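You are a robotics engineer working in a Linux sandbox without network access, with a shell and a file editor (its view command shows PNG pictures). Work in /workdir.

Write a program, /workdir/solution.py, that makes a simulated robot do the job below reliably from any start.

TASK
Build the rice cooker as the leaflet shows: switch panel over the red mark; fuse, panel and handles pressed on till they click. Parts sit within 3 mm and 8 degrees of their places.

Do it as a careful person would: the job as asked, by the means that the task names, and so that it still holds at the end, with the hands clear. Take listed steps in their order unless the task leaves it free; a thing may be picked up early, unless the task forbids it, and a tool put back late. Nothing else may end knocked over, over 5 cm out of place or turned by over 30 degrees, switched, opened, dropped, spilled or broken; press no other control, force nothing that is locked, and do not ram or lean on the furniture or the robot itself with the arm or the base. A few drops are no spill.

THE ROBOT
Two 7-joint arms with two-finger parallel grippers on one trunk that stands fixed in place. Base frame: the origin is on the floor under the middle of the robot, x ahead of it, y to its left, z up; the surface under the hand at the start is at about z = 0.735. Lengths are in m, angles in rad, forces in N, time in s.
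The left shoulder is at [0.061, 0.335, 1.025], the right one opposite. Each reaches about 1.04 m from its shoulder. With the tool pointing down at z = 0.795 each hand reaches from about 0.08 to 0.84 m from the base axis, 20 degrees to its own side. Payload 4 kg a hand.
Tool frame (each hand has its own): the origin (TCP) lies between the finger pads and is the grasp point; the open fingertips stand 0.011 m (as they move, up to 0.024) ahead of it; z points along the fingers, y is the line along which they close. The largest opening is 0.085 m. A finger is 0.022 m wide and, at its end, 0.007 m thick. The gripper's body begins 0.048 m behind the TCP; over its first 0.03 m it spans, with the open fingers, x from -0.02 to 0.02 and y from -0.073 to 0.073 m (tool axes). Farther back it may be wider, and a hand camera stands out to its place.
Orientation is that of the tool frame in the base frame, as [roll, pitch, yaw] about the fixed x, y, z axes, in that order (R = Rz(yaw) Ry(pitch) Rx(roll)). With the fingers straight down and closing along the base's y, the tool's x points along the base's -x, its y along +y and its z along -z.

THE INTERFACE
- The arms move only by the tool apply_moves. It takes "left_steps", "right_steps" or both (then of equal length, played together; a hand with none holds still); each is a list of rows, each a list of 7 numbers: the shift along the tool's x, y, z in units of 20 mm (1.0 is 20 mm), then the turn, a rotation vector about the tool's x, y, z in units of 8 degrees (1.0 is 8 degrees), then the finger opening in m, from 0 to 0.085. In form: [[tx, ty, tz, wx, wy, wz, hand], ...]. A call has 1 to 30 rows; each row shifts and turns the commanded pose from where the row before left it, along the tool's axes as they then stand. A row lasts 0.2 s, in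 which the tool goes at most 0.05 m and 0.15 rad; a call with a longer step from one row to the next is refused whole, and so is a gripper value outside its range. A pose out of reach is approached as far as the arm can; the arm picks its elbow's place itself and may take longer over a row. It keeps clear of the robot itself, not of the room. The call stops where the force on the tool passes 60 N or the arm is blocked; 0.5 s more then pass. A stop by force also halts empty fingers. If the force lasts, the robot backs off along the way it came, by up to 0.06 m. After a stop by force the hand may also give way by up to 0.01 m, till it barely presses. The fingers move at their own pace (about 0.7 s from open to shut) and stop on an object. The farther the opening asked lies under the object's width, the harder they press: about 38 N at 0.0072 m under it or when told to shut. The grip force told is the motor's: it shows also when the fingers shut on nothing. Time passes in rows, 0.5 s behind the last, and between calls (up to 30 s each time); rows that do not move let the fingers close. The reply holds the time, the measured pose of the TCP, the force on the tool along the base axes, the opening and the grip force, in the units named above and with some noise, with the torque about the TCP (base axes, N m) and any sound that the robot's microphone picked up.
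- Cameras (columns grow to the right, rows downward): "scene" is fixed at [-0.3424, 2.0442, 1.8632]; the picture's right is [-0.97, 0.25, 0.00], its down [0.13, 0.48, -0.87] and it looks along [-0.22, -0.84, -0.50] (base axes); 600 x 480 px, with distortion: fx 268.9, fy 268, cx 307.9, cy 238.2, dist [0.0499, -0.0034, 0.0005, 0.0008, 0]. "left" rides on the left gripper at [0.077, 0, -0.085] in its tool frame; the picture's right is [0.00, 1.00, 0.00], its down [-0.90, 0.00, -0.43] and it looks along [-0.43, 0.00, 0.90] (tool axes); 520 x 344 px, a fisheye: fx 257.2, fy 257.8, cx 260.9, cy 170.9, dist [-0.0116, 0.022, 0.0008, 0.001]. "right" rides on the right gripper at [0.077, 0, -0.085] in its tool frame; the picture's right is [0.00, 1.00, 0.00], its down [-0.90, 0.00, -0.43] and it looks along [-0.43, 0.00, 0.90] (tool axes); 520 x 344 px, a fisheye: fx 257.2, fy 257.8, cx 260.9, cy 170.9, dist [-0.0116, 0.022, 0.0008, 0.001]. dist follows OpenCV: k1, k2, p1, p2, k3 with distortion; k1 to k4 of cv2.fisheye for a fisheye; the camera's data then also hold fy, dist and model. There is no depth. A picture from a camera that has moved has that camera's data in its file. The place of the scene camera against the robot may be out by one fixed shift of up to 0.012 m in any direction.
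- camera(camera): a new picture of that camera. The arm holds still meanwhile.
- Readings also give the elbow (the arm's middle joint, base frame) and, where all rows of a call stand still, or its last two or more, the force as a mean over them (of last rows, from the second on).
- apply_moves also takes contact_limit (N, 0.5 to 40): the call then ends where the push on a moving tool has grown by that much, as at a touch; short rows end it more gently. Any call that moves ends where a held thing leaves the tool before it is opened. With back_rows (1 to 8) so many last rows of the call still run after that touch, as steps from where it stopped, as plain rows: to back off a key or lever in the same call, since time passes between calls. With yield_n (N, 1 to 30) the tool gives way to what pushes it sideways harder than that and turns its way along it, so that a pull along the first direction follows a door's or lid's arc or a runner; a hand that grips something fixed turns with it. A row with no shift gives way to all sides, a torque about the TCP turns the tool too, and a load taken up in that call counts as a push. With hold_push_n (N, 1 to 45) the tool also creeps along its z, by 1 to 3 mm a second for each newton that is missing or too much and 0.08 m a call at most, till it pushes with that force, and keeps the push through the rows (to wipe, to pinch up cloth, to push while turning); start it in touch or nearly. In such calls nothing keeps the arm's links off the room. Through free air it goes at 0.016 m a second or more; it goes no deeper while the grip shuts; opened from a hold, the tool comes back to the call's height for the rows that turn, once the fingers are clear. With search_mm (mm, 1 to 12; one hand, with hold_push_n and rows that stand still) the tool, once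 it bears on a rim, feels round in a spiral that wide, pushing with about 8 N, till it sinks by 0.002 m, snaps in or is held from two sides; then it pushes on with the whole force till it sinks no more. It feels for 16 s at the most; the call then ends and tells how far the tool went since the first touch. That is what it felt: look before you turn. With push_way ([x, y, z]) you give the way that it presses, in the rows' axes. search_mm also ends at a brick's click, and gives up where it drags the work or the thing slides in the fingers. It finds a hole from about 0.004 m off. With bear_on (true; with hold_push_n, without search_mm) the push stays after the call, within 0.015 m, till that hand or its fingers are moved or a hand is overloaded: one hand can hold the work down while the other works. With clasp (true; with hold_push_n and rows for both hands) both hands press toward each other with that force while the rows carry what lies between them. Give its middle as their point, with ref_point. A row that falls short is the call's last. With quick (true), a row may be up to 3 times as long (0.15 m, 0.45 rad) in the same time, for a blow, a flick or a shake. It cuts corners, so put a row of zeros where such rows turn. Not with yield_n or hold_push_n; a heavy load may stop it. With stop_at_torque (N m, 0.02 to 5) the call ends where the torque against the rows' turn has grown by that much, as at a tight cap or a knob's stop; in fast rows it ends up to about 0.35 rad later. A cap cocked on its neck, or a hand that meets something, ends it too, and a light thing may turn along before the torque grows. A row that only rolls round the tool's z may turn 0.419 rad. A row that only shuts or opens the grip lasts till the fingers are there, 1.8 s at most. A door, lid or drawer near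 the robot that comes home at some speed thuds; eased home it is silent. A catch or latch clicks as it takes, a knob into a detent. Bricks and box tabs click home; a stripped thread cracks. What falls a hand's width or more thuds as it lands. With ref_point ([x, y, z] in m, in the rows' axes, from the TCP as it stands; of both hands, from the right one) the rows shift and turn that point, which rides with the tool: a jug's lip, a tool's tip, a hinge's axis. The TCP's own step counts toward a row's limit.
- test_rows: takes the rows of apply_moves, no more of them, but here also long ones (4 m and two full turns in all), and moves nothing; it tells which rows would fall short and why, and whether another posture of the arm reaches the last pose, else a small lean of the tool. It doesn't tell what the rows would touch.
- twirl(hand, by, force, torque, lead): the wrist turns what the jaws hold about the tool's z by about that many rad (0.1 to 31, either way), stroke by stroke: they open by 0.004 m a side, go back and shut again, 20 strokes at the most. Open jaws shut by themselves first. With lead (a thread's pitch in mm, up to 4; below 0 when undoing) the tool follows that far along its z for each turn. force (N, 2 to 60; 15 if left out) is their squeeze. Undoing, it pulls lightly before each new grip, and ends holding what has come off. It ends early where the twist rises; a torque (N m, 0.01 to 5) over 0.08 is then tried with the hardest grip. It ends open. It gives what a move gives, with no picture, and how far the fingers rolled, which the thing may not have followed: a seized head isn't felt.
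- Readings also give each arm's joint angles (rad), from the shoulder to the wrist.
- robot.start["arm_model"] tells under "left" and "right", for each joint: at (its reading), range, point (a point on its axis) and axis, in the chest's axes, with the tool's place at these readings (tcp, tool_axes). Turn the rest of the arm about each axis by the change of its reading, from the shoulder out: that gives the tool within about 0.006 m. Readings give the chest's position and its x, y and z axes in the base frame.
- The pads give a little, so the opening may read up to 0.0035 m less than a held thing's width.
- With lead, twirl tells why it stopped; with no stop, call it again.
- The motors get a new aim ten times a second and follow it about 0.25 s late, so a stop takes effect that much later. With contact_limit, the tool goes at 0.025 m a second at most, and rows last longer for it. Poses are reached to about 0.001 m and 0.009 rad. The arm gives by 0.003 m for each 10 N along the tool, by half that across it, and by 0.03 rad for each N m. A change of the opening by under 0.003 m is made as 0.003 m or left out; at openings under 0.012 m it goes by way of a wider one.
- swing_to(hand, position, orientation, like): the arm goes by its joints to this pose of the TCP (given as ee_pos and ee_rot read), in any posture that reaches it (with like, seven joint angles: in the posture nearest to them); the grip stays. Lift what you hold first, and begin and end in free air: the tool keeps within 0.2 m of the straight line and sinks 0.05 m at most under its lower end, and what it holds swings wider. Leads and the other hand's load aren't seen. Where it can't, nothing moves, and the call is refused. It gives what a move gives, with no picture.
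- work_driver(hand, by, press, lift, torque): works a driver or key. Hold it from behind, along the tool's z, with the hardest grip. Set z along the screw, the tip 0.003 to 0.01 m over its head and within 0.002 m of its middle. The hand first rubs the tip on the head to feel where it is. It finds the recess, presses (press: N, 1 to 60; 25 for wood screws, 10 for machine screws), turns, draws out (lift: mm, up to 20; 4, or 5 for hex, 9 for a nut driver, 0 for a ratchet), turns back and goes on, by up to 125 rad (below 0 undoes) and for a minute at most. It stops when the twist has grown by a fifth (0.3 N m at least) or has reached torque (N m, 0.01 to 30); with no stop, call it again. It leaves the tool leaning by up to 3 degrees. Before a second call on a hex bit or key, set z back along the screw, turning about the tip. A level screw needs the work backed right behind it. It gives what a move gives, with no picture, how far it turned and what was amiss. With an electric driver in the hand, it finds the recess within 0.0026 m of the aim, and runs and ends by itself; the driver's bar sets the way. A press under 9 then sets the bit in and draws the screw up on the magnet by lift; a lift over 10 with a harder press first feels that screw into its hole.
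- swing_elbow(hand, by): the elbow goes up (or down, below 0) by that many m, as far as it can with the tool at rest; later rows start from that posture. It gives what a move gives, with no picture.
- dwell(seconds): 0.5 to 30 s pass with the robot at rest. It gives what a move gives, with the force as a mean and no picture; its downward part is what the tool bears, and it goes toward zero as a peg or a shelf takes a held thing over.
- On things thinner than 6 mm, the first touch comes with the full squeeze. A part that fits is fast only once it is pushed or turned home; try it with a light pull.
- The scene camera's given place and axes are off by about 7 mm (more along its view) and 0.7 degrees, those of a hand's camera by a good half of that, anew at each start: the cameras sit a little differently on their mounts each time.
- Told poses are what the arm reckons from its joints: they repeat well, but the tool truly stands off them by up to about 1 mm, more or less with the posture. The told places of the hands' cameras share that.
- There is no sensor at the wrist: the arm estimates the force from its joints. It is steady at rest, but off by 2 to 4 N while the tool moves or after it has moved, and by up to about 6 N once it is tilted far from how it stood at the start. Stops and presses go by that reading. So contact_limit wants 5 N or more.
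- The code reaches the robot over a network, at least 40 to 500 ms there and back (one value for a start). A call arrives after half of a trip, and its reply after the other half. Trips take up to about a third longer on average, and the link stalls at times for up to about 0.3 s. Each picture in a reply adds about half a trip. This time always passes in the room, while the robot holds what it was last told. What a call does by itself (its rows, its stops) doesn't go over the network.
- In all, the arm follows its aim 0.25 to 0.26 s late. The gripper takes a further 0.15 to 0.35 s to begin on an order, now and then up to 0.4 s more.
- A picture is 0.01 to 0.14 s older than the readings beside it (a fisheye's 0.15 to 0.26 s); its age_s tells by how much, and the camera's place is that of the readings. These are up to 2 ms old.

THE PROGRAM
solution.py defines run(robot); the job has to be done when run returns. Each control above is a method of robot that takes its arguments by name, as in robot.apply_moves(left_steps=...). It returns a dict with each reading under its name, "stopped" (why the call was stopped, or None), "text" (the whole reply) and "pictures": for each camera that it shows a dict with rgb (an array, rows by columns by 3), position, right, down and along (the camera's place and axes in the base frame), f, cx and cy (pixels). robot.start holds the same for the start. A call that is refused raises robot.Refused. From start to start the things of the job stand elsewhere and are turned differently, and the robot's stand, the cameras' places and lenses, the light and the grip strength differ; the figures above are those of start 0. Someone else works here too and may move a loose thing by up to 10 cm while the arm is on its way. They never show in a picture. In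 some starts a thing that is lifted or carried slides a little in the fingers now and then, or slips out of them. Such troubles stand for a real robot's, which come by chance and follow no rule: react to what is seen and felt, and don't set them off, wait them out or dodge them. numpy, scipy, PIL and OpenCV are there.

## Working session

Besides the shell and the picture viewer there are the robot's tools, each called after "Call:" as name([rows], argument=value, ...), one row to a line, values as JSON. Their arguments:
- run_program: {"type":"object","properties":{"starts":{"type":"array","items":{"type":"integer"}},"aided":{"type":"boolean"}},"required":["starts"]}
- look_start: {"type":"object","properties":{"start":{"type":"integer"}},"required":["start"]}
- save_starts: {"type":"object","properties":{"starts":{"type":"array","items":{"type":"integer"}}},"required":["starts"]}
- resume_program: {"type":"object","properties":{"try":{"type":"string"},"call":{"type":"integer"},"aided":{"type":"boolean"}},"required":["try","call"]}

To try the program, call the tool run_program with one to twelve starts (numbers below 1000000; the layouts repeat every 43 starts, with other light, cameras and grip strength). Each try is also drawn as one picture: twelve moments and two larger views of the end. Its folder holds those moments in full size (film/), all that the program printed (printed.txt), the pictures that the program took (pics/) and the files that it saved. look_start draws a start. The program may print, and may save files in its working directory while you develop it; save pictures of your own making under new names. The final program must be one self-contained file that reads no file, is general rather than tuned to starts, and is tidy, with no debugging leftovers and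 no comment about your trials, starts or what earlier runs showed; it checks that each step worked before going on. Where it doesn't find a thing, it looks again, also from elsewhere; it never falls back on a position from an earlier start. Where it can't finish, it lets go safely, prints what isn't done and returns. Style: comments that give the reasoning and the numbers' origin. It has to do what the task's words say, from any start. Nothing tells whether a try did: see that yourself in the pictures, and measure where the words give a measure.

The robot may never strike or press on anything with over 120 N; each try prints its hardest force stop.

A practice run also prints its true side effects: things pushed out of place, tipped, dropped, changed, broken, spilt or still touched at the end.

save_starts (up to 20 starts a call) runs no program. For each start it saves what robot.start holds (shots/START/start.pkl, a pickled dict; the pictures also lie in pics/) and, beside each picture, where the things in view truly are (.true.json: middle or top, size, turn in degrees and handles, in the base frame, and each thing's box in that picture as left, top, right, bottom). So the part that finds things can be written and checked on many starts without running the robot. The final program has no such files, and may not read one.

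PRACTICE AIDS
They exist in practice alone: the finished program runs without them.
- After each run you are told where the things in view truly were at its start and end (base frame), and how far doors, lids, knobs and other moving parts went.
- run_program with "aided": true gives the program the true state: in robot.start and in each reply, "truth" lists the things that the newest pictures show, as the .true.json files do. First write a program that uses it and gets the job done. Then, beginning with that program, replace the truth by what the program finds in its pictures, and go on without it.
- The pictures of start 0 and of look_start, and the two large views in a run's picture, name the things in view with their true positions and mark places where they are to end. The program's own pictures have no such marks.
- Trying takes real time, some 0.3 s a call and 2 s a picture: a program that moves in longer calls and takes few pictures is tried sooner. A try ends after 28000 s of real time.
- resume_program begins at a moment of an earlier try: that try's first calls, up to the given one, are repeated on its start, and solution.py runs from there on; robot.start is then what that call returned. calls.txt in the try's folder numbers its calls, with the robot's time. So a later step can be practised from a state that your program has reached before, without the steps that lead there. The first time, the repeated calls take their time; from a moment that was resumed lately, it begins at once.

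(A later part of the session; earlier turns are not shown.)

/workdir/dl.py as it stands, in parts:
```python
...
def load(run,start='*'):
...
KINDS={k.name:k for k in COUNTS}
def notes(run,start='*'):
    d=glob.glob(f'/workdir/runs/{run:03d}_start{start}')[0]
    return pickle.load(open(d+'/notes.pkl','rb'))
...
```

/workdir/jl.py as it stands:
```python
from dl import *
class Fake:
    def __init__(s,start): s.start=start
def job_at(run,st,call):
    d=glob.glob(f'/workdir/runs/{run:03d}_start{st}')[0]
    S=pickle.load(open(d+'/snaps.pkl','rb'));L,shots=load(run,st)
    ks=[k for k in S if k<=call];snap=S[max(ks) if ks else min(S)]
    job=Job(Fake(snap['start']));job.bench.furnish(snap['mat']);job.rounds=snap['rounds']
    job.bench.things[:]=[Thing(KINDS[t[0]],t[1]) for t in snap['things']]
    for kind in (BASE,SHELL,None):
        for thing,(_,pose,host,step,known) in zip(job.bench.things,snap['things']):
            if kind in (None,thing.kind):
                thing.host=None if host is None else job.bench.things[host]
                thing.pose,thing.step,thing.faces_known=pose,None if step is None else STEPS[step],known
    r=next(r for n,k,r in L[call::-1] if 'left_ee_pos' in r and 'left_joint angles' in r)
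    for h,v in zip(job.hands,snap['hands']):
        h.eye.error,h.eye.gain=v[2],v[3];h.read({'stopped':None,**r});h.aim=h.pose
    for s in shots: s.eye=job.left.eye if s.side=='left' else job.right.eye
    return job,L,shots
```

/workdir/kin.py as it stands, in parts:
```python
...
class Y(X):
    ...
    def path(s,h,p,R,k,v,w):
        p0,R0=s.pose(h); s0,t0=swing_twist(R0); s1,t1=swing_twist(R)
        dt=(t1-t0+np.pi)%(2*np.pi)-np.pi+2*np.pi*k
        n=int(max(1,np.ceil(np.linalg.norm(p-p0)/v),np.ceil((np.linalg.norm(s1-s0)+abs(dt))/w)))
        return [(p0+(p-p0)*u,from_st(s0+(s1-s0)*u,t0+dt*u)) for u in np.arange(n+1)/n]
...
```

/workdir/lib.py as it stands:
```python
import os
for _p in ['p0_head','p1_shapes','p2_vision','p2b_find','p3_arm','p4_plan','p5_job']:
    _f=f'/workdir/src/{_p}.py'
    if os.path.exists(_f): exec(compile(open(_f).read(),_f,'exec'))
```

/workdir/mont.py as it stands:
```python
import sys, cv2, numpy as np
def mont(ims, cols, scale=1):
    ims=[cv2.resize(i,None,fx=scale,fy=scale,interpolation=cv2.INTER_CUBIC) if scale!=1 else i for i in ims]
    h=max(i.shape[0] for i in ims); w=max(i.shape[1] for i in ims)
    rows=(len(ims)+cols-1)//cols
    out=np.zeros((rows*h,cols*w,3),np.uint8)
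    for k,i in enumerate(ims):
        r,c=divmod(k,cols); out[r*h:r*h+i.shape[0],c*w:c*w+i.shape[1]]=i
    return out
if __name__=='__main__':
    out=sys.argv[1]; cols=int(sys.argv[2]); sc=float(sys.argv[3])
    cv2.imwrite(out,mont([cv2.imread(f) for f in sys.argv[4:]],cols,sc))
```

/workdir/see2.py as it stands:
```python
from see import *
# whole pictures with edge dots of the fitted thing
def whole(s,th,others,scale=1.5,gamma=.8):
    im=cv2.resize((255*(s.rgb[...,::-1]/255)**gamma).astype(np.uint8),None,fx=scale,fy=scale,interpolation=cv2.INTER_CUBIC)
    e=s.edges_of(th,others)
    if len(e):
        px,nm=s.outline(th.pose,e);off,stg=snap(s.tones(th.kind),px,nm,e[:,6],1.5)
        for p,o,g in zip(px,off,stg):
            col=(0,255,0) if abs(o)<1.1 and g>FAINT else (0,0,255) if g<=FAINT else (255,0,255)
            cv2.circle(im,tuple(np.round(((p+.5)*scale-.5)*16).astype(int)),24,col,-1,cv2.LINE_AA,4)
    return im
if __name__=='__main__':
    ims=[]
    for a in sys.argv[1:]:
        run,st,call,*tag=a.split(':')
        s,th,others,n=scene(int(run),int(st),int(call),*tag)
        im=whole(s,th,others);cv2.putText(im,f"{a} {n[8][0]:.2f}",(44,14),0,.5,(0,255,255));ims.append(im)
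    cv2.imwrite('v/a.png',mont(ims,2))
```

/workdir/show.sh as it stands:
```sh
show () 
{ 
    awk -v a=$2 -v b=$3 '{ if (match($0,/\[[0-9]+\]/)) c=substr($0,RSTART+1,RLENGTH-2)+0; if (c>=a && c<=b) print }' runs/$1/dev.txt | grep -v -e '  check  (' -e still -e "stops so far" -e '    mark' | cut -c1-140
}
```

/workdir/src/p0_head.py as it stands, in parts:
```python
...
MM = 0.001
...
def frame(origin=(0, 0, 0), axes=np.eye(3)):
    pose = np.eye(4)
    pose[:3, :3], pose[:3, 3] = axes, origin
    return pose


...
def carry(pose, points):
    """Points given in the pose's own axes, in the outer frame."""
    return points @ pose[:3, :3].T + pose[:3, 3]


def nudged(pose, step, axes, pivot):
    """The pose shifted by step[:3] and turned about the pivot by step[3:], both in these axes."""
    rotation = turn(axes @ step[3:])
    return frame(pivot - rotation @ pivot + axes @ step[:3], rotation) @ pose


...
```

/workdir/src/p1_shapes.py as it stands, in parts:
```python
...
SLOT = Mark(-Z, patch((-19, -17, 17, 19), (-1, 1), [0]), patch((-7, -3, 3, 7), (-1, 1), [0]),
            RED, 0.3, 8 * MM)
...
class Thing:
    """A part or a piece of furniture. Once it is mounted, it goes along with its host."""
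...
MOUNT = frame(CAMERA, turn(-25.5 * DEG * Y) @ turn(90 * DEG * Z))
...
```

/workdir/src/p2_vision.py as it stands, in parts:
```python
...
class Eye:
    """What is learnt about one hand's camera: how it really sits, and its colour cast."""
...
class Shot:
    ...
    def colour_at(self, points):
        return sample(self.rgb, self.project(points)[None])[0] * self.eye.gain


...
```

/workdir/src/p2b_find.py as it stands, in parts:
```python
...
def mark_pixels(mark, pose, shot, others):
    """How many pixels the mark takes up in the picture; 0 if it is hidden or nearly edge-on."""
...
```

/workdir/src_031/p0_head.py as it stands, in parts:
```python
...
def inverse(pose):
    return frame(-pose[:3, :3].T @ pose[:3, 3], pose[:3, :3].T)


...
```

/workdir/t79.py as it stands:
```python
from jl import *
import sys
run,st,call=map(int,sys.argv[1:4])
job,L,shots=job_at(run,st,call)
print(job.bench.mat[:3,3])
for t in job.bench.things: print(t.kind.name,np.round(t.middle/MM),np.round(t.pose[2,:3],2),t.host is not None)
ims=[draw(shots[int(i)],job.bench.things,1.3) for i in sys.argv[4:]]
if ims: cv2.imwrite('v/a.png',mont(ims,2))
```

```bash
cd /workdir; cat dl.py; python t79.py 33 28 271 0 1; python - <<'E'
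from dl import *
L,shots=load(33,28)
for i,s in enumerate(shots[:45]): print(i,getattr(s,'call',None),s.side,np.round(s.tool[:3,3]/MM), end=' | ')
E
```

```text
from lib import *
import pickle,glob,time
from mont import mont
np.set_printoptions(precision=4,suppress=True,linewidth=200)
def load(run,start='*'):
    d=glob.glob(f'/workdir/runs/{run:03d}_start{start}')[0]
    L=pickle.load(open(d+'/log.pkl','rb'))
    eyes={'left':Eye(),'right':Eye()};shots=[];last=None
    for i,(n,k,r) in enumerate(L):
        if 'left_opening' in r: last=r
        for h in('left','right'):
            if h in r.get('pictures',{}):
                s=Shot(r['pictures'][h],eyes[h],raised(frame(last[h+'_ee_pos'],Rotation.from_euler('xyz',last[h+'_ee_rot']).as_matrix()),-SAG),last[h+'_opening']);s.side=h;s.truth=r.get('truth');s.call=i;shots.append(s)
    return L,shots
NAMES={'rice cooker base':BASE,'ceramic post':POST,'switch arm':LEVER,'sensor spring':SPRING,'heating plate':PLATE,'pot sensor':SENSOR,'rice cooker shell':SHELL,'inner pot':POT,'rice cooker lid':LID,'thermal fuse':FUSE,'switch panel':PANEL,'side handle':HANDLE}
def truths(shots):
    out=[]
    for s in shots:
        for t in s.truth or []:
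            if t['name'] in NAMES and not any(o['name']==t['name'] and np.linalg.norm(np.subtract(o['centre'],t['centre']))<.01 for o in out): out.append(t)
    return out
def draw(shot,things,scale=2,others=None,col=(0,255,0)):
    im=cv2.resize(shot.rgb[...,::-1],None,fx=scale,fy=scale,interpolation=cv2.INTER_CUBIC)
    for t in things:
        e=shot.edges_of(t,[o for o in (others or things) if o is not t])
        if len(e):
            for p in shot.project(carry(t.pose,e[:,:3])):
                cv2.circle(im,tuple(np.round(((p+.5)*scale-.5)*16).astype(int)),10,col,-1,cv2.LINE_AA,4)
    return im

SURVEYS=[(9,2)]+[(10,s) for s in (0,3,4,5,14,15,17,18)]
def from_truth(t):
    k=NAMES[t['name']];yaw=t['yaw']*DEG;c=np.array(t['centre'])
    if k is HANDLE: yaw+=np.pi/2
    rest=turn(np.pi/2*X) if t['tilt']>45 else np.eye(3)
    ax=turn(yaw*Z)@rest
    return Thing(k,frame(c-ax@((k.low+k.high)/2),ax))
def on_bench(t):
    t.pose[2,3]+=BENCH_Z-carry(t.pose,t.kind.skin)[:,2].min();return t
def err(th,T):
    t=min((t for t in T if t.kind is th.kind),key=lambda t:np.linalg.norm(t.middle-th.middle))
    a=min(apart(t.pose@s,th.pose)[1] for s in th.kind.alike)/DEG
    return (th.middle-t.middle)/MM,a
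def old(run,eyes):
    log,_=pickle.load(open(f'/workdir/runs/{run:03d}_start0/log.pkl','rb'));out=[]
    for name,cam,pic,rd,tr in log:
        s=Shot(pic,eyes[cam],rd[cam+'_opening']);s.name=name;s.side=cam;s.truth=tr;out.append(s)
    return out
def crop(shot,things,centre,half=70,scale=4,others=None,gamma=1,dots=True):
    c=shot.project(np.array(centre)); x0,y0=int(c[0])-half,int(c[1])-half
    M=np.array([[scale,0,-scale*x0+(scale-1)/2],[0,scale,-scale*y0+(scale-1)/2]],float)
    im=cv2.warpAffine((255*(shot.rgb[...,::-1]/255)**gamma).astype(np.uint8),M,(2*half*scale,)*2,flags=cv2.INTER_CUBIC)
    for t in things if dots else []:
        e=shot.edges_of(t,[o for o in (others or things) if o is not t])
        if len(e):
            for p in shot.project(carry(t.pose,e[:,:3])):
                cv2.circle(im,tuple(np.round((M@[*p,1])*16).astype(int)),14,(0,255,0),-1,cv2.LINE_AA,4)
    return im
KINDS={k.name:k for k in COUNTS}
def notes(run,start='*'):
    d=glob.glob(f'/workdir/runs/{run:03d}_start{start}')[0]
    return pickle.load(open(d+'/notes.pkl','rb'))
def shot_at(shots,call): return next(s for s in shots if s.call==call)
def tr(s,name): return [(t['centre'],t['yaw'],t['tilt'],t['foot_top_z']) for t in s.truth if name in t['name']]
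[ 0.62  -0.11   0.735]
shell [699. 131. 785.] [0. 0. 1.] False
base [ 607. -120.  748.] [0. 0. 1.] False
inner pot [ 621. -352.  780.] [0. 0. 1.] False
lid [ 334. -279.  756.] [0. 0. 1.] False
heating plate [ 607. -120.  764.] [0. 0. 1.] True
switch panel [ 817. -385.  743.] [0. 1. 0.] False
thermal fuse [ 629. -158.  751.] [0. 0. 1.] True
switch arm [ 607. -120.  747.] [0. 0. 1.] True
side handle [398.  21. 743.] [0. 0. 1.] False
side handle [ 476. -147.  743.] [0. 0. 1.] False
pot sensor [ 758. -260.  743.] [0. 0. 1.] False
sensor spring [ 607. -120.  757.] [0. 0. 1.] True
ceramic post [ 649. -120.  754.] [0. 0. 1.] True
ceramic post [ 586. -156.  754.] [0. 0. 1.] True
ceramic post [586. -84. 754.] [0. 0. 1.] True
0 0 left [ 539.   65. 1083.] | 1 0 right [ 492. -353.  997.] | 2 5 right [ 485. -305.  974.] | 3 7 right [ 634. -105.  973.] | 4 9 right [ 555. -155.  974.] | 5 12 right [ 635. -286.  974.] | 6 16 left [485.  86. 974.] | 7 18 left [595. -83. 975.] | 8 21 left [555. -65. 974.] | 9 23 left [635.  65. 974.] | 10 26 right [518.  23. 876.] | 11 30 right [518.  25. 810.] | 12 35 right [518.  24. 786.] | 13 40 right [ 648. -121.  801.] | 14 47 right [ 649. -120.  817.] | 15 50 right [525.  65. 874.] | 16 54 right [525.  66. 811.] | 17 59 right [525.  66. 786.] | 18 64 right [586. -84. 801.] | 19 70 right [587. -84. 819.] | 20 73 right [ 382. -168.  875.] | 21 77 right [ 382. -168.  811.] | 22 82 right [ 382. -167.  786.] | 23 87 right [ 586. -155.  802.] | 24 93 right [ 586. -156.  819.] | 25 96 right [459. -18. 874.] | 26 101 right [459. -19. 759.] | 27 105 left [508. 102. 873.] | 28 110 left [509. 102. 805.] | 29 115 left [510. 103. 780.] | 30 118 left [509. 105. 806.] | 31 125 left [509. 106. 806.] | 32 129 right [499.  89. 873.] | 33 134 right [500.  90. 811.] |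 34 139 right [499.  89. 787.] | 35 144 right [ 628. -159.  802.] | 36 156 right [ 738. -174.  874.] | 37 160 right [ 738. -173.  807.] | 38 165 right [ 738. -174.  782.] | 39 170 right [ 581. -120.  801.] | 40 177 right [ 580. -121.  813.] | 41 181 right [610.  -4. 873.] | 42 186 right [609.  -3. 807.] | 43 191 right [611.  -3. 782.] | 44 196 right [ 606. -121.  805.] | 
```

```bash
cd /workdir; python see2.py 33:28:339:seat 33:28:345:seat 33:28:355:host 33:28:360:host; . ./show.sh; show 033_start28 380 760 | cut -c1-120 | head -90
```

```text
  [386] host shell 0.86/238 d[0.1 0.4 0. ] r[0.  0.  0.4] 
  [386] host plate 1.00/171 d[ 0.7 -1.1  0. ] r[0.  0.  0.4] 
  [391] host shell 0.52/245 d[-0.3 -0.7  0. ] r[ 0.   0.  -0.2] 
  [391] host plate 0.99/178 d[-0.8 -0.8  0. ] r[ 0.   0.  -0.1] 
  centre shell [ 0.7 -2.2] [ 0.2 -2.3] [ 0.5 -2.3]
[391] t=626 side handle SEAT right w46 [ 476. -147.  743.] h7 l7 -> [ 608. -214.  821.] h91 l7
  [396] host shell 0.33/117 d[0.7 0.3 0. ] r[ 0.  0. -0.] 
the shell is not where it was; looking again
  [421] host shell 0.87/256 d[-0.8  0.8  0. ] r[ 0.   0.  -0.7] 
  [421] host plate 0.99/171 d[-0.2  0.9  0. ] r[ 0.   0.  -0.6] 
  [426] host shell 0.56/269 d[-0.2 -0.9  0. ] r[0. 0. 0.] 
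  [426] host plate 0.98/175 d[-0.7 -1.1  0. ] r[ 0.   0.  -0.1] 
  centre shell [ 0.7 -2.3] [ 0.2 -2.4] [ 0.5 -2.3]
[426] t=684 side handle SEAT right w46 [ 476. -147.  743.] h5 l7 -> [ 608. -214.  821.] h91 l7
  [431] host shell 0.32/116 d[0.5 0.3 0. ] r[ 0.  0. -0.] 
the shell is not where it was; looking again
  [456] host shell 0.89/252 d[0.4 0.9 0. ] r[0.  0.  0.3] 
  [456] host plate 0.99/172 d[0.8 1.1 0. ] r[0.  0.  0.2] 
  [461] host shell 0.50/264 d[ 0.  -0.9  0. ] r[ 0.  0. -0.] 
  [461] host plate 0.98/178 d[-0.4 -0.9  0. ] r[0.  0.  0.1] 
  centre shell [ 0.6 -2.3] [ 0.2 -2.3] [ 0.4 -2.3]
[462] t=745 side handle SEAT right w46 [ 476. -147.  743.] h7 l7 -> [ 608. -214.  821.] h91 l7
  [467] host shell 0.60/101 d[2.1 6.6 0. ] r[ 0.   0.  -1.2] 
  [475] loose handle 1.00/84 d[ 0.2 -0.8  0. ] r[ 0.   0.  -0.3] 
  [480] load handle 0.74/84 d[-0. -0.  0.] r[ 0.  0. -0.] 
  [486] load handle 0.60/84 d[ 0.  0. -0.] r[ 0.   0.  -0.1] 
  [486] host shell 0.75/106 d[-3.7 -0.5  0. ] r[0.  0.  3.1] 
  lower 14.8 True
  [492] load handle 0.35/84 d[ 0.  -0.5 -0. ] r[-0.   0.   0.1] 
  [492] host shell 0.69/71 d[-1.6  1.1  0. ] r[0.  0.  0.1] 
  slide 8
  lower 21.6 True
  lower 22.6 True
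  lower 21.5 True
  lower 22.5 True
  lower 20.7 True
  lower 22.3 True
  lower 22.9 True
  lower 20.3 True
  lower 20.6 True
  [522] load handle 0.29/84 d[-0.  -0.4  0. ] r[ 0.  0. -0.] 
  [522] host shell 0.68/75 d[ 0.6 -0.6  0. ] r[0.  0.  0.2] 
  slide 8
  lower 22.6 True
  lower 21.2 True
  lower 21.3 True
  lower 20.2 True
  lower 23.1 True
  lower 23.2 True
  lower 21.6 True
  lower 22.2 True
  lower 20.1 True
  lower 20.5 True
  lower 20.0 True
  lower 15.9 True
  lower 16.4 True
  lower 14.0 True
the side handle does not go into its seat; looking again
  [603] host shell 0.83/301 d[-0.1  0.4  0. ] r[ 0.   0.  -0.1] 
  [603] host plate 0.97/167 d[-2.6  5.1  0. ] r[0. 0. 1.] 
  [608] host shell 0.50/310 d[ 0.3 -0.5  0. ] r[ 0.   0.  -0.2] 
  [608] host plate 0.99/173 d[-0.3 -0.3  0. ] r[0.  0.  0.1] 
  centre shell [-0.  -4.4] [-0.7 -4.2] [-0.4 -4.3]
  [615] host shell 0.55/159 d[-1.5 -3.2  0. ] r[0. 0. 0.] 
  shove right 0
  [625] host shell 0.90/275 d[ 0.6 -2.6  0. ] r[ 0.   0.  -0.2] 
  [625] host plate 0.99/166 d[ 0.3 -3.4  0. ] r[0.  0.  0.1] 
  [630] host shell 0.50/280 d[ 0.2 -1.1  0. ] r[0.  0.  0.2] 
  [630] host plate 0.98/172 d[-0.7 -0.9  0. ] r[ 0.  0. -0.] 
  centre shell [ 0.5 -1.8] [-0.4 -1.6] [ 0.  -1.7]
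[631] t=1018 side handle SEAT right w46 [ 483. -146.  743.] h8 l7 -> [ 610. -218.  821.] h92 l7
  [636] host shell 0.72/86 d[3.  7.3 0. ] r[ 0.   0.  -2.3] 
  [643] loose handle 0.93/84 d[ 1.  -0.2  0. ] r[ 0.   0.  -1.7] 
  [648] load handle 0.89/84 d[-0. -0.  0.] r[-0.   0.  -0.1] 
  [653] load handle 0.57/84 d[-0.  0. -0.] r[ 0. -0.  0.] 
  [653] host shell 0.84/107 d[-5.6  0.6  0. ] r[0.  0.  4.4] 
  lower 14.1 True
  [659] load handle 0.25/84 d[ 0.  -0.4 -0. ] r[-0.   0.  -0.1] 
  [659] host shell 0.67/69 d[-0.1  0.8  0. ] r[ 0.   0.  -0.4] 
  slide 7
  lower 22.1 True
  lower 22.9 True
  lower 22.4 True
  lower 22.7 True
  lower 21.6 True
  lower 23.2 True
  lower 23.1 True
  lower 21.2 True
  lower 21.5 True
  [689] load handle 0.23/84 d[ 0.  -0.3  0. ] r[-0.  -0.  -0.1] 
```

View /workdir/v/a.png

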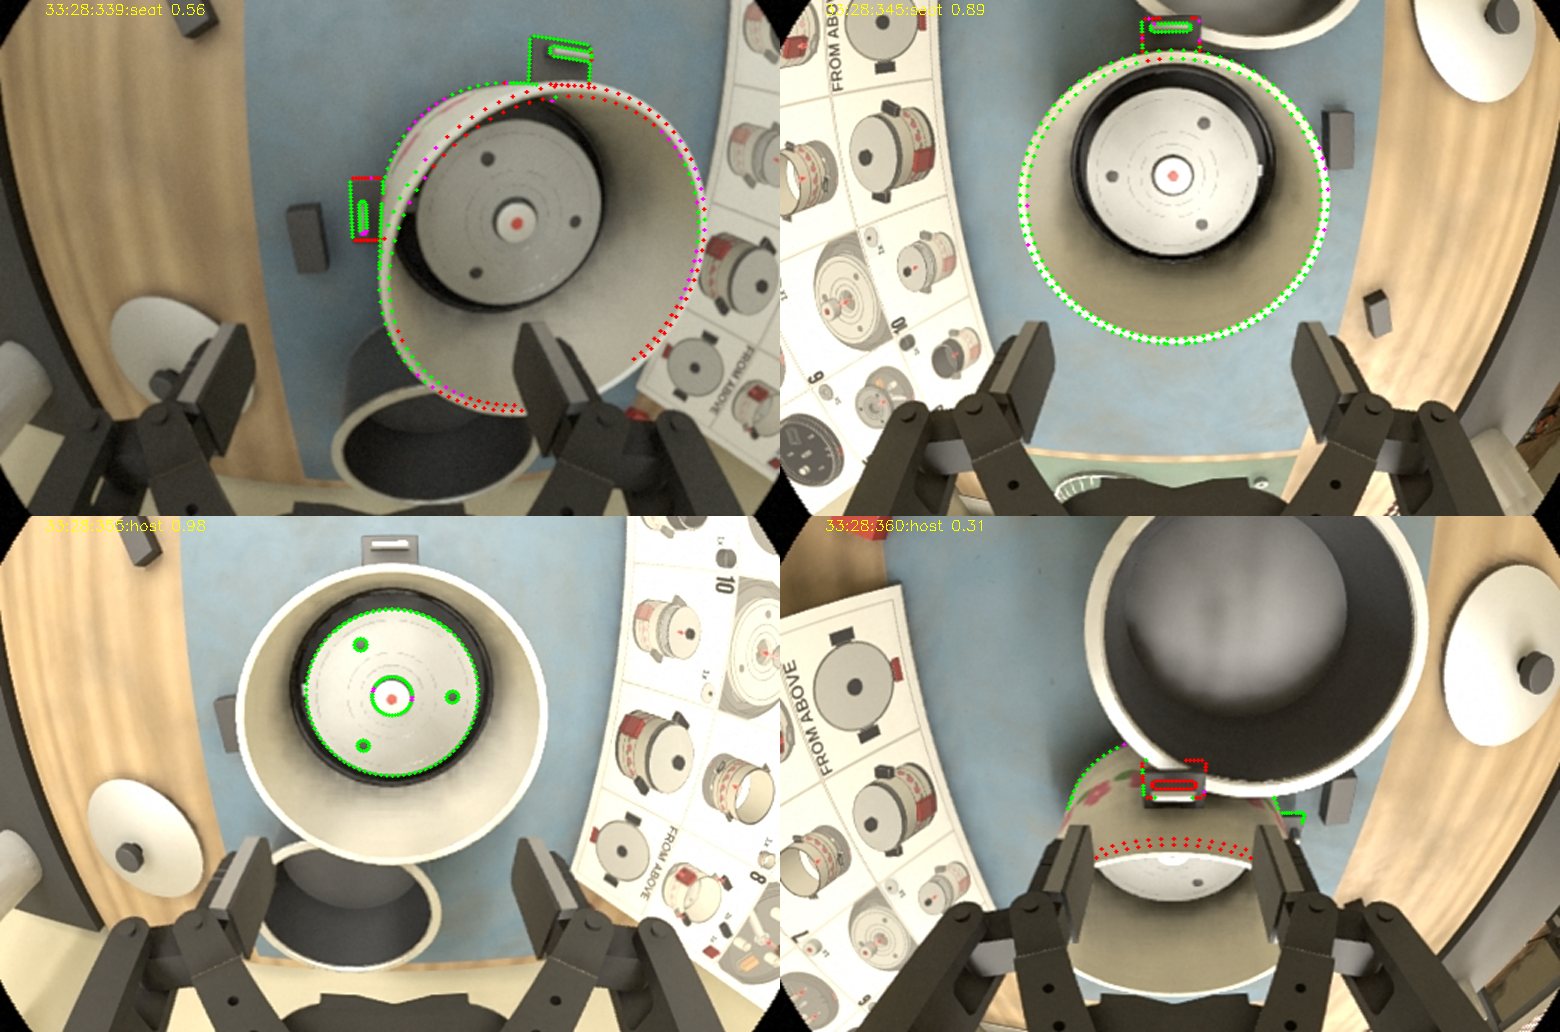

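```bash
cd /workdir; cat t80.py; grep -n "mark\|faces\|panel" runs/033_start23/dev.txt | grep -v "check\|still" | head -50 | cut -c1-150; python t80.py 33:23:339 33:23:347 33:23:515
```

```text
from see import *
ims=[]
for a in sys.argv[1:]:
    run,st,call,*tag=a.split(':')
    s,th,others,n=scene(int(run),int(st),int(call),*tag)
    im=crop(s,[th],th.middle,half=70,scale=3,others=others,gamma=.7,dots=False)
    for m in th.kind.marks:
        for pts,c in ((m.light,(0,255,0)),(m.dark,(255,0,0))):
            cc=s.project(th.middle);x0,y0=int(cc[0])-70,int(cc[1])-70
            for p in s.project(carry(th.pose,pts)): cv2.circle(im,tuple(np.round((p-[x0,y0])*3+1).astype(int)),1,c,-1)
    cv2.putText(im,a,(4,14),0,.5,(0,255,255));ims.append(im)
cv2.imwrite('v/a.png',mont(ims,3))
44:    mark [1. 0. 0.] [0. 0. 1.] 2.5 0.27
45:    mark [0. 1. 0.] [0. 0. 1.] 2.5 0.27
46:  faces True None
106:    mark [0. 0. 0.] [0. 0. 1.] 11.5 0.93
107:    mark [0. 0. 1.] [0. 0. 1.] 11.5 0.93
108:  faces True None
120:    mark [1. 0. 0.] [-0. -0. -1.] 12.2 -0.01
121:    mark [0. 1. 0.] [-0. -0. -1.] 12.2 -0.01
122:  faces True None
125:    mark [1. 0. 0.] [-0. -0. -1.] 12.3 -0.02
126:    mark [0. 1. 0.] [-0. -0. -1.] 12.3 -0.02
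127:  faces True None
129:  [339] loose panel 0.93/117 d[0.  0.4 0. ] r[ 0.   0.  -0.1] 
130:    mark [1. 0. 0.] [-0. -1. -0.] 12.6 0.04
131:    mark [0. 0. 1.] [-0. -1. -0.] 9.4 0.03
132:  faces False None
134:  [347] loose panel 0.89/117 d[-0.2  0.2  0. ] r[-0. -0. -0.] 
135:    mark [0. 0. 0.] [-0. -0. -1.] 5.9 0.06
136:    mark [1. 0. 0.] [-0. -1. -0.] 12.6 0.04
137:    mark [1. 0. 0.] [-0. -1. -0.] 12.5 0.02
138:    mark [0. 0. 1.] [-0. -1. -0.] 9.4 0.03
139:    mark [0. 0. 1.] [-0. -1. -0.] 9.3 0.05
140:    mark [0. 0. 1.] [-0. -0. -1.] 5.9 0.06
141:  faces True None
194:[468] t=953 switch panel down right w46 [ 721. -239.  743.] h99 l0 -> [364. -33. 743.] h99 l0
196:  [475] loose panel 0.99/94 d[ 0.3 -0.1  0. ] r[ 0.  -0.  -0.1] 
197:  [480] load panel 0.96/72 d[0.  0.  0.7] r[-0.1  0.8 -0.1] 
198:  [485] load panel 0.95/76 d[0.2 0.  3.9] r[-0.3 -0.5  0. ] 
200:  [491] loose panel 0.85/94 d[0.4 1.2 0. ] r[-0.  -0.  -0.3] 
201:[493] t=1002 switch panel down right w46 [360.  -4. 743.] h99 l35 -> [360.  -5. 735.] h120 l55
203:  [500] loose panel 0.98/64 d[-0.2  0.2  0. ] r[-0.  -0.  -0.2] 
204:  [505] load panel 0.91/64 d[0.2 0.  0.2] r[-0.   0.1 -0.1] 
205:  [509] load panel 0.98/64 d[-0.4 -0.   0.7] r[-0.1 -0.5  0.1] 
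207:  [515] loose panel 0.87/94 d[ 0.3 -1.3  0. ] r[0.  0.  0.3] 
208:[516] t=1045 switch panel SEAT right w46 [360.  -6. 763.] h-60 l7 -> [533. -81. 759.] h-7 l7
212:  [533] loose panel 0.91/94 d[-0.4  0.8  0. ] r[ 0.   0.  -0.2] 
213:  [538] load panel 0.88/75 d[-0.6  0.2 -1.1] r[-0.5  2.5  0. ] 
214:  [541] load panel 0.85/74 d[-0.1  0.  -0. ] r[0.3 0.1 0.2] 
215:  [546] load panel 0.84/74 d[ 0.1  0.  -0. ] r[0.2 0.1 0.1] 
218:  [552] load panel 0.80/74 d[-0.1 -0.   0.1] r[0.1 0.  0. ] 
230:  [582] load panel 0.81/74 d[ 0. -0.  0.] r[-0.2  0.1  0.1] 
247:the switch panel does not go into its seat; looking again
259:[664] t=1336 switch panel SEAT right w46 [362.  -8. 763.] h-60 l7 -> [534. -81. 759.] h-7 l7
263:  [679] loose panel 0.90/94 d[-0.4  0.   0. ] r[0.  0.  0.4] 
264:  [684] load panel 0.79/78 d[ 0.1 -0.1 -0.1] r[-0.  -0.3 -0.1] 
265:  [687] load panel 0.84/94 d[0.7 0.1 0.7] r[0.2 3.6 0.3] 
266:  [692] load panel 0.83/76 d[-0.5 -0.  -0.9] r[0.3 3.  0.2] 
269:  [698] load panel 0.86/76 d[-0.2  0.   0.2] r[0.2 0.3 0.2] 
281:  [728] load panel 0.84/76 d[-0. -0.  0.] r[-0.  0.  0.] 
298:the switch panel does not go into its seat; looking again
```

View /workdir/v/a.png

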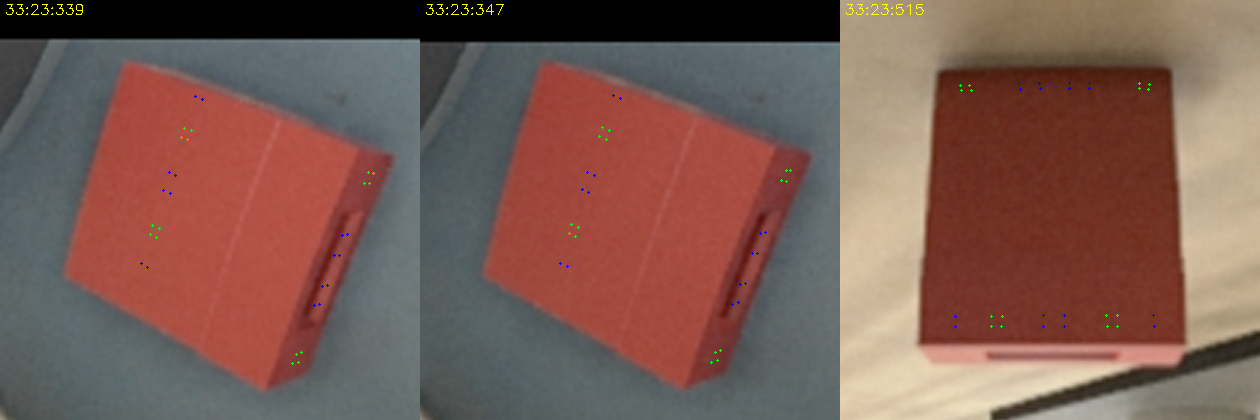

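```bash
cd /workdir; cat see.py lib.py; cat > t81.py <<'E'
from see import *
import glob,os,re,pickle
out=[]
for d in sorted(glob.glob('runs/0[23]*_start*')):
    m=re.match(r'runs/(\d+)_start(\d+)',d);run,st=int(m[1]),int(m[2])
    if run<24 or not os.path.exists(d+'/notes.pkl'): continue
    try: L,shots=load(run,st);N=notes(run,st)
    except Exception as e: continue
    by={s.call:s for s in shots}
    for n in N:
        if n[1]=='loose' and n[2] in('switch panel','side handle') and n[0] in by and n[8][0]>.6:
            s=by[n[0]];s.eye=Eye();s.eye.error=n[5];s.eye.gain=n[7]
            if run<31:  # older runs used the told camera place
                p=s.picture;s.tool=frame(p['position'],np.array([p['right'],p['down'],p['along']]).T)@inverse(MOUNT)
            kind=KINDS[n[2]];others=[Thing(KINDS[k],p) for k,p in n[6]]
            for axis in (0*X,X):
                pose=n[3]@nudged(np.eye(4),np.r_[0,0,0,np.pi*axis],np.eye(3),kind.middle)
                px=mark_pixels(SLOT,pose,s,others)
                if px>2:
                    xs,ys=np.meshgrid(np.arange(-23,23.1,.5),np.arange(-8,8.1,.5))
                    pts=np.c_[xs.ravel(),ys.ravel(),0*xs.ravel()]*MM
                    im=s.colour_at(carry(pose,pts)).reshape(*xs.shape,3)
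                    out.append((run,st,n[0],n[2],px,im,abs(pose[2,2])))
print(len(out));pickle.dump(out,open('slots.pkl','wb'))
E
time python t81.py
```

```text
from dl import *
import sys,functools
@functools.cache
def get(run,st): return load(run,st),notes(run,st)
def scene(run,st,call,tag=None):
    (L,shots),N=get(run,st)
    n=[n for n in N if n[0]==call and (tag is None or n[1]==tag)][-1]
    s=shot_at(shots,call);s.eye=Eye();s.eye.error=n[5];s.eye.gain=n[7]
    return s,Thing(KINDS[n[2]],n[3]),[Thing(KINDS[a],p) for a,p in n[6]],n
def view(s,th,others,size=420,dots=True,gamma=.8):
    e=s.edges_of(th,others)
    allp=s.project(carry(th.pose,th.kind.skin));allp=np.clip(allp,0,[520,344])
    c=(allp.min(0)+allp.max(0))/2;half=max(28,(allp.max(0)-allp.min(0)).max()/2*1.15+6);scale=size/2/half
    M=np.array([[scale,0,size/2-scale*c[0]],[0,scale,size/2-scale*c[1]]])
    im=cv2.warpAffine((255*(s.rgb[...,::-1]/255)**gamma).astype(np.uint8),M,(size,size),flags=cv2.INTER_CUBIC)
    if len(e) and dots:
        px,nm=s.outline(th.pose,e);off,stg=snap(s.tones(th.kind),px,nm,e[:,6],1.5)
        for p,o,g in zip(px,off,stg):
            col=(0,255,0) if abs(o)<.8 and g>FAINT else (0,0,255) if g<=FAINT else (255,0,255)
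            cv2.circle(im,tuple(np.round((M@[*p,1])*16).astype(int)),20,col,-1,cv2.LINE_AA,4)
    return im
if __name__=='__main__':
    ims=[]
    for a in sys.argv[1:]:
        run,st,call,*tag=a.split(':')
        s,th,others,n=scene(int(run),int(st),int(call),*tag)
        im=view(s,th,others);cv2.putText(im,f"{a} {n[8][0]:.2f}",(4,14),0,.5,(0,255,255));ims.append(im)
    cv2.imwrite('v/a.png',mont(ims,4))
import os
for _p in ['p0_head','p1_shapes','p2_vision','p2b_find','p3_arm','p4_plan','p5_job']:
    _f=f'/workdir/src/{_p}.py'
    if os.path.exists(_f): exec(compile(open(_f).read(),_f,'exec'))
543
real	0m11.002s
user	0m8.119s
sys	0m2.757s
```

```bash
cd /workdir; cat > t82.py <<'E'
from dl import *
out=pickle.load(open('slots.pkl','rb'))
xs=np.arange(-23,23.1,.5);ys=np.arange(-8,8.1,.5)
def old(im):
    r=im[...,0]+4
    g=lambda X,Y:r[np.isin(ys,Y)][:,np.isin(xs,X)]
    return np.log(np.percentile(g((-19,-17,17,19),(-1,1)),75)/np.percentile(g((-7,-3,3,7),(-1,1)),25))
def new(im):
    r=im[...,0]+4
    g=lambda X,Y:r[np.isin(ys,Y)][:,np.isin(xs,X)]
    Y=np.arange(-3,3.1,1)
    return np.log(np.percentile(g((-19,-17,17,19),(-1,1)),75)/np.percentile(g((-7,-3,3,7),Y),10))
def new2(im):
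    r=im[...,0]+4
    g=lambda X,Y:r[np.isin(ys,Y)][:,np.isin(xs,X)]
    Y=np.arange(-3,3.1,1)
    a=np.log(g((-19,-17,17,19),Y).mean(1)/g((-7,-3,3,7),Y).mean(1))
    return np.abs(a).max()
for name in('switch panel','side handle'):
    R=np.array([(o[4],old(o[5]),new(o[5]),new2(o[5])) for o in out if o[3]==name and o[4]>3])
    bins=[-1,.05,.1,.15,.2,.25,.3,.35,.4,.5,.7,9]
    print(name,len(R),bins)
    for j in(1,2,3):print(np.histogram(R[:,j],bins)[0])
sel=sorted([o for o in out if o[4]>3 and .07<max(new2(o[5]),new(o[5]))<.5],key=lambda o:new2(o[5]))
print(len(sel))
ims=[]
for o in sel[::max(1,len(sel)//56)][:56]:
    im=np.clip(o[5][...,::-1],0,255);im=(im/im.max()*255).astype(np.uint8)
    im=cv2.resize(im,None,fx=2,fy=2);im=np.vstack([np.zeros((14,im.shape[1],3),np.uint8),im])
    cv2.putText(im,f"{o[4]:.0f} o{old(o[5]):.2f} n{new(o[5]):.2f} m{new2(o[5]):.2f}",(2,11),0,.4,(0,255,255));ims.append(im)
cv2.imwrite('v/a.png',mont(ims,7))
E
python t82.py
```

```text
switch panel 262 [-1, 0.05, 0.1, 0.15, 0.2, 0.25, 0.3, 0.35, 0.4, 0.5, 0.7, 9]
[125  63  17   9   1   0   2   3   6  13  23]
[75 53 53 23  2  5  1  1  1  9 39]
[179  29   1   0   0   1   2   0   1  11  38]
side handle 281 [-1, 0.05, 0.1, 0.15, 0.2, 0.25, 0.3, 0.35, 0.4, 0.5, 0.7, 9]
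[110  91  35  21   8   7   1   1   0   0   7]
[81 94 47 21 19  5  5  2  0  0  7]
[204  57  11   2   0   0   0   0   0   0   7]
285
```

View /workdir/v/a.png

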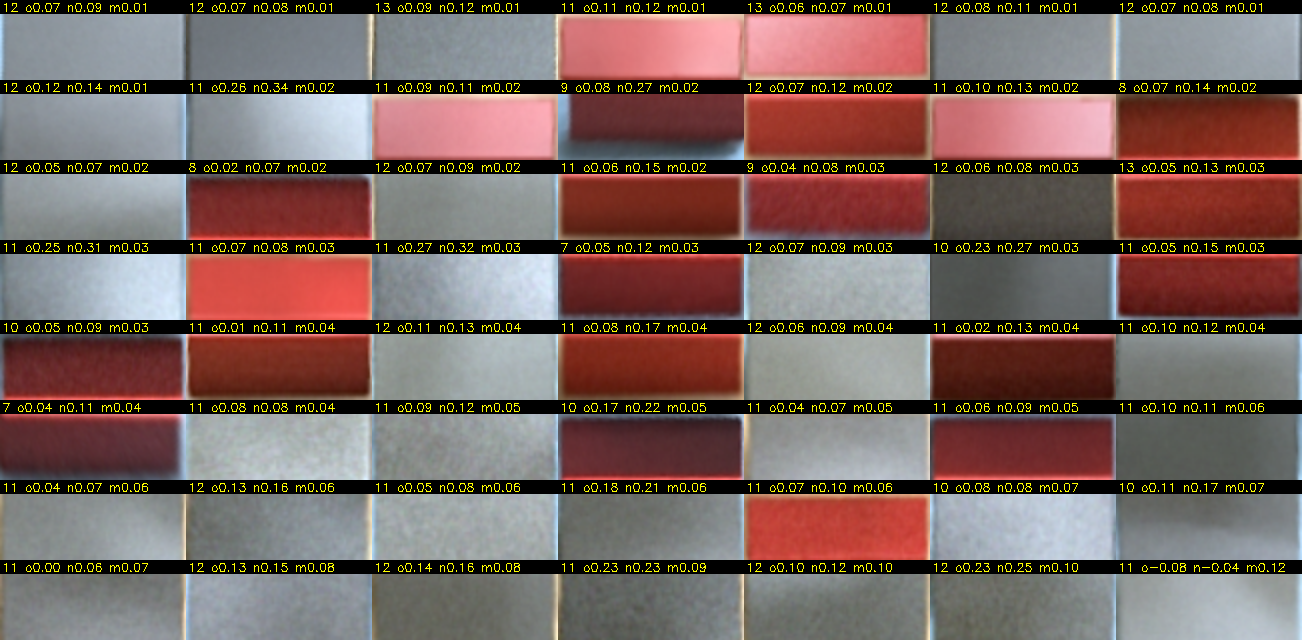

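```bash
cd /workdir; ls runs/033_start20 runs/033_start20/pics | head -20; grep -v "check\|mark\|load\|host\|loose\|lower\|seat " runs/033_start20/dev.txt | cut -c1-150 | head -50; cat tp.py; ls shots
```

```text
runs/033_start20:
dev.txt
pics
printed.txt
solution.py

runs/033_start20/pics:
000_left.json
000_left.png
000_right.json
000_right.png
000_scene.json
000_scene.png
008_right.json
008_right.png
010_right.json
010_right.png
013_right.json
013_right.png
015_right.json
   still shell [   0.92 1636.  ]
   still base [   0.91 1622.  ]
   still inner pot [  0.93 916.  ]
   still lid [  0.99 706.  ]
   still heating plate [  0.96 816.  ]
[23] t=47 ceramic post SEAT right w15 [ 524. -108.  746.] h90 l0 -> [601. -79. 743.] h82 l0
[47] t=114 ceramic post SEAT right w15 [ 633. -252.  746.] h90 l0 -> [ 658. -124.  743.] h97 l0
[71] t=146 ceramic post SEAT right w15 [769.   8. 746.] h45 l21 -> [668. -52. 743.] h52 l21
  faces True None
[104] t=190 thermal fuse down left w26 [773. -48. 741.] h-161 l50 -> [500.  35. 735.] h-90 l40
[129] t=231 thermal fuse SEAT right w12 [500.  34. 743.] h176 l0 -> [626. -44. 743.] h-98 l0
  push 14 False
    [153] apply_moves  {'heard': 'snap'}
  push 18 True
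[158] t=279 switch arm SEAT right w9 [ 486. -238.  739.] h-108 l0 -> [642. -85. 743.] h173 l0
[181] t=313 sensor spring SEAT right w16 [455. -48. 741.] h180 l0 -> [642. -85. 751.] h-173 l0
[205] t=347 heating plate SEAT right w52 [406. 179. 744.] h-173 l0 -> [643. -85. 755.] h-143 l0
    [219] apply_moves stopped in row 1 (right hand): the held thing left the tool; the commanded pose is now the measured one {'open': (0.0852, 0.0435
the heating plate has slipped out of the fingers; looking again
   still shell [   0.87 1101.  ]
  [242] still base 0.86/3226 d[-0.2  0.5  0. ] r[0.  0.  0.2] 
   still inner pot [  0.69 628.  ]
   still lid [  0.81 620.  ]
   still switch panel [  0.88 548.  ]
   still side handle [  0.96 446.  ]
   still side handle [  0.95 486.  ]
   still pot sensor [  0.94 427.  ]
  search heating plate [(0.89, 417, 169, 744, 0), (0.32, 645, -86, 764, 0)]
  found heating plate 0.89 [417. 169. 744.] [0. 0. 1.]
[242] t=399 heating plate SEAT right w52 [417. 169. 744.] h86 l0 -> [643. -85. 755.] h112 l0
  faces True None
[274] t=461 pot sensor SEAT left w25 [ 356. -171.  743.] h-60 l7 -> [642. -85. 768.] h-53 l7
  slide 1
  trial [0.9 0. ]
  faces True None
  faces True None
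  faces True None
[342] t=580 shell SEAT left w5 [676. 164. 785.] h-163 l0 -> [643. -86. 751.] h7 l0
  centre shell [0.5 0.1] [0.7 0.9] [0.6 0.5]
[379] t=650 side handle SEAT left w46 [ 467. -138.  743.] h-108 l0 -> [656.   7. 821.] h-98 l0
  push 14 False
  push 18 False
    [408] apply_moves  {'heard': 'snap'}
  push 22 True
  centre shell [0.2 0.3] [0.2 0.8] [0.2 0.5]
[423] t=723 side handle SEAT right w46 [370.  27. 743.] h-81 l0 -> [ 629. -181.  821.] h-98 l0
  push 14 False
    [451] apply_moves  {'heard': 'snap'}
  push 18 True
  centre shell [-0.9 -1.7] [-1.  -1.1] [-1.  -1.4]
from dl import *
import json,sys
class R: pass
V=os.environ.get('V')
def setup(s):
    st=pickle.load(open(f'shots/{s%20}/start.pkl','rb'))
    r=R();r.start=st
    hands=[Hand(r,h) for h in('left','right')]
    shots=[Shot(st['pictures'][h.side],h.eye,OPEN) for h in hands]
    bench=Bench(find_mat(shots),hands)
    T=[]
    for c in ('left','right','scene'):
        for t in json.load(open(f'shots/{s%20}/pics/000_{c}.true.json'))['things']:
            if t['name'] in NAMES and not any(o['name']==t['name'] and np.linalg.norm(np.subtract(o['centre'],t['centre']))<.01 for o in T): T.append(t)
    bench.things=[on_bench(from_truth(t)) for t in T]
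    if s>=20:
        rng=np.random.default_rng(s)
        bench.things=[t for t in bench.things if t.kind in LARGE]
        for k,n in COUNTS.items():
            for _ in range(0 if k in LARGE else n):
                while 1:
                    p=carry(bench.mat,np.array([rng.uniform(-.29,.15),rng.uniform(-.19,.25),0]))
                    if np.hypot(*p[:2])>.81 or np.hypot(*(p-bench.mat[:3,3])[:2])>.32: continue
                    rest=np.eye(3) if k not in(FUSE,PANEL) or rng.random()<.15 else ON_SIDE
                    t=Thing(k,resting(k,*p[:2],rng.uniform(0,6.28),rest))
                    pts=carry(t.pose,k.skin)
                    if all((np.linalg.norm((pts-o.middle)[:,:2],axis=1).min()-o.kind.high[0] if o.kind in LARGE else o.distance(pts).min())>.012 for o in bench.things): break
                bench.things.append(t)
    return bench,hands
def go(bench,hand,goal,opening,load=None,hold=None):
    way=bench.way(hand,hand.aim,hand.angles,goal,opening,load,hold) or bench.way(hand,hand.aim,hand.angles,goal,opening,load,hold,0.05) or bench.way(hand,hand.aim,hand.angles,goal,opening,load,hold,-0.4)
    if way is None: print('   NO WAY',hand.side,np.round(hand.aim[:3,3]/MM),np.round(goal[:3,3]/MM),hand.angles); return
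    hand.aim,hand.angles=goal,way[1]
def lift(h):
    for _ in range(60):
        tool,pts,ax=h.chain.forward(h.angles)
        e,w=pts[[3,5]]-h.chain.shoulder
        off=e@unit(np.cross(w,Z))
        if _==0 and abs(off)<.06 or abs(off)<.005: return
        n=np.linalg.svd(np.c_[np.cross(ax,tool[:3,3]-pts),ax].T)[2][-1]
        if h.chain.forward(h.angles+.01*n)[1][3,2]<pts[3,2]: n=-n
        r=h.chain.follow(h.angles+.04*n,[h.aim],0)
        if r is None: return
        h.angles=r[0]
def do(bench,mv,final,hover,t0,tag=''):
    thing=mv.thing
    pick,put=thing.pose@mv.grip.pose,mv.goal@mv.grip.pose
    (h0,l0),(h1,l1)=heading_and_lean(pick),heading_and_lean(put)
    if V or tag or time.time()-t0>8: print(f"  {tag}{thing.kind.name:14s} {'SEAT' if final else 'down'} {mv.hand.side:5s} w{mv.grip.width/MM:.0f}",np.round(thing.middle/MM),f"h{h0/DEG:.0f} l{np.linalg.norm(l0)/DEG:.0f} ->",np.round(mv.goal[:3,3]/MM),f"h{h1/DEG:.0f} l{np.linalg.norm(l1)/DEG:.0f} gap {bench.gap(mv.hand,[pick],hand_balls(mv.grip.opening),thing)/MM:.1f} {bench.gap(mv.hand,[put],hand_balls(mv.grip.width+thing.kind.release),thing)/MM:.1f} plan {time.time()-t0:.1f}s")
    for h in bench.hands:
        if h is not mv.hand: go(bench,h,bench.home(h),OPEN)
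    go(bench,mv.hand,raised(pick,HOVER),mv.grip.opening)
    go(bench,mv.hand,raised(put,hover if final else HOVER),mv.grip.width,thing,inverse(mv.grip.pose))
    mv.hand.aim=raised(put,HOVER)
    thing.pose=mv.goal
if __name__=='__main__':
  for s in map(int,sys.argv[1:]):
    bench,hands=setup(s);pl=Planner(bench);T0=time.time();count=0
    for h in hands: lift(h);go(bench,h,bench.home(h),OPEN)
    the=lambda k:next((t for t in bench.things if t.kind is k),None)
    for st in STEPS:
        host=the(st.host)
        loose=[t for t in bench.things if t.kind is st.kind and t.host is None]
        if not loose or host is None: continue
        thing=min(loose,key=lambda t:np.linalg.norm(t.middle-carry(host.pose,st.seat[:3,3])))
        if st.kind is SHELL:
            for o in bench.things:
                if o.kind in (HANDLE,PANEL):
                    with supposing(thing,host.pose@st.seat): ok=pl.liftable(o,1.5)
                    if not ok:
                        t0=time.time();mv=next(pl.set_downs(o,o.pose[:3,:3]),None)
                        if mv: do(bench,mv,False,HOVER,t0,'early ');count+=1
                        else: print('  no early move',o.kind.name,np.round(o.middle/MM))
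        for n in range(6):
            for h in hands: lift(h)
            seats=[raised(host.pose@st.seat@a,st.drop) for a in st.kind.alike]
            t0=time.time()
            try: mv=pl.next_move(thing,seats,st.hover)
            except Trouble: mv=None
            if mv is None or n==5: print('  FAIL',n,st.kind.name,np.round(thing.middle/MM),round(time.time()-t0,1));thing.pose=seats[0];thing.host=host;break
            final=any(mv.goal is x for x in seats);count+=1
            do(bench,mv,final,st.hover,t0,'clear ' if mv.thing is not thing else '')
            if final: thing.host=host;thing.pose=raised(thing.pose,-st.drop);break
    print('== start',s,len(bench.things),'things',count,'moves',round(time.time()-T0),'s',flush=True)
0
1
10
11
12
13
14
15
16
17
18
19
2
3
4
5
6
7
8
9
```

Call:
save_starts(starts=[20])

```text
shots/20: start.pkl, pics/000_scene.true.json, pics/000_right.true.json, pics/000_left.true.json
```

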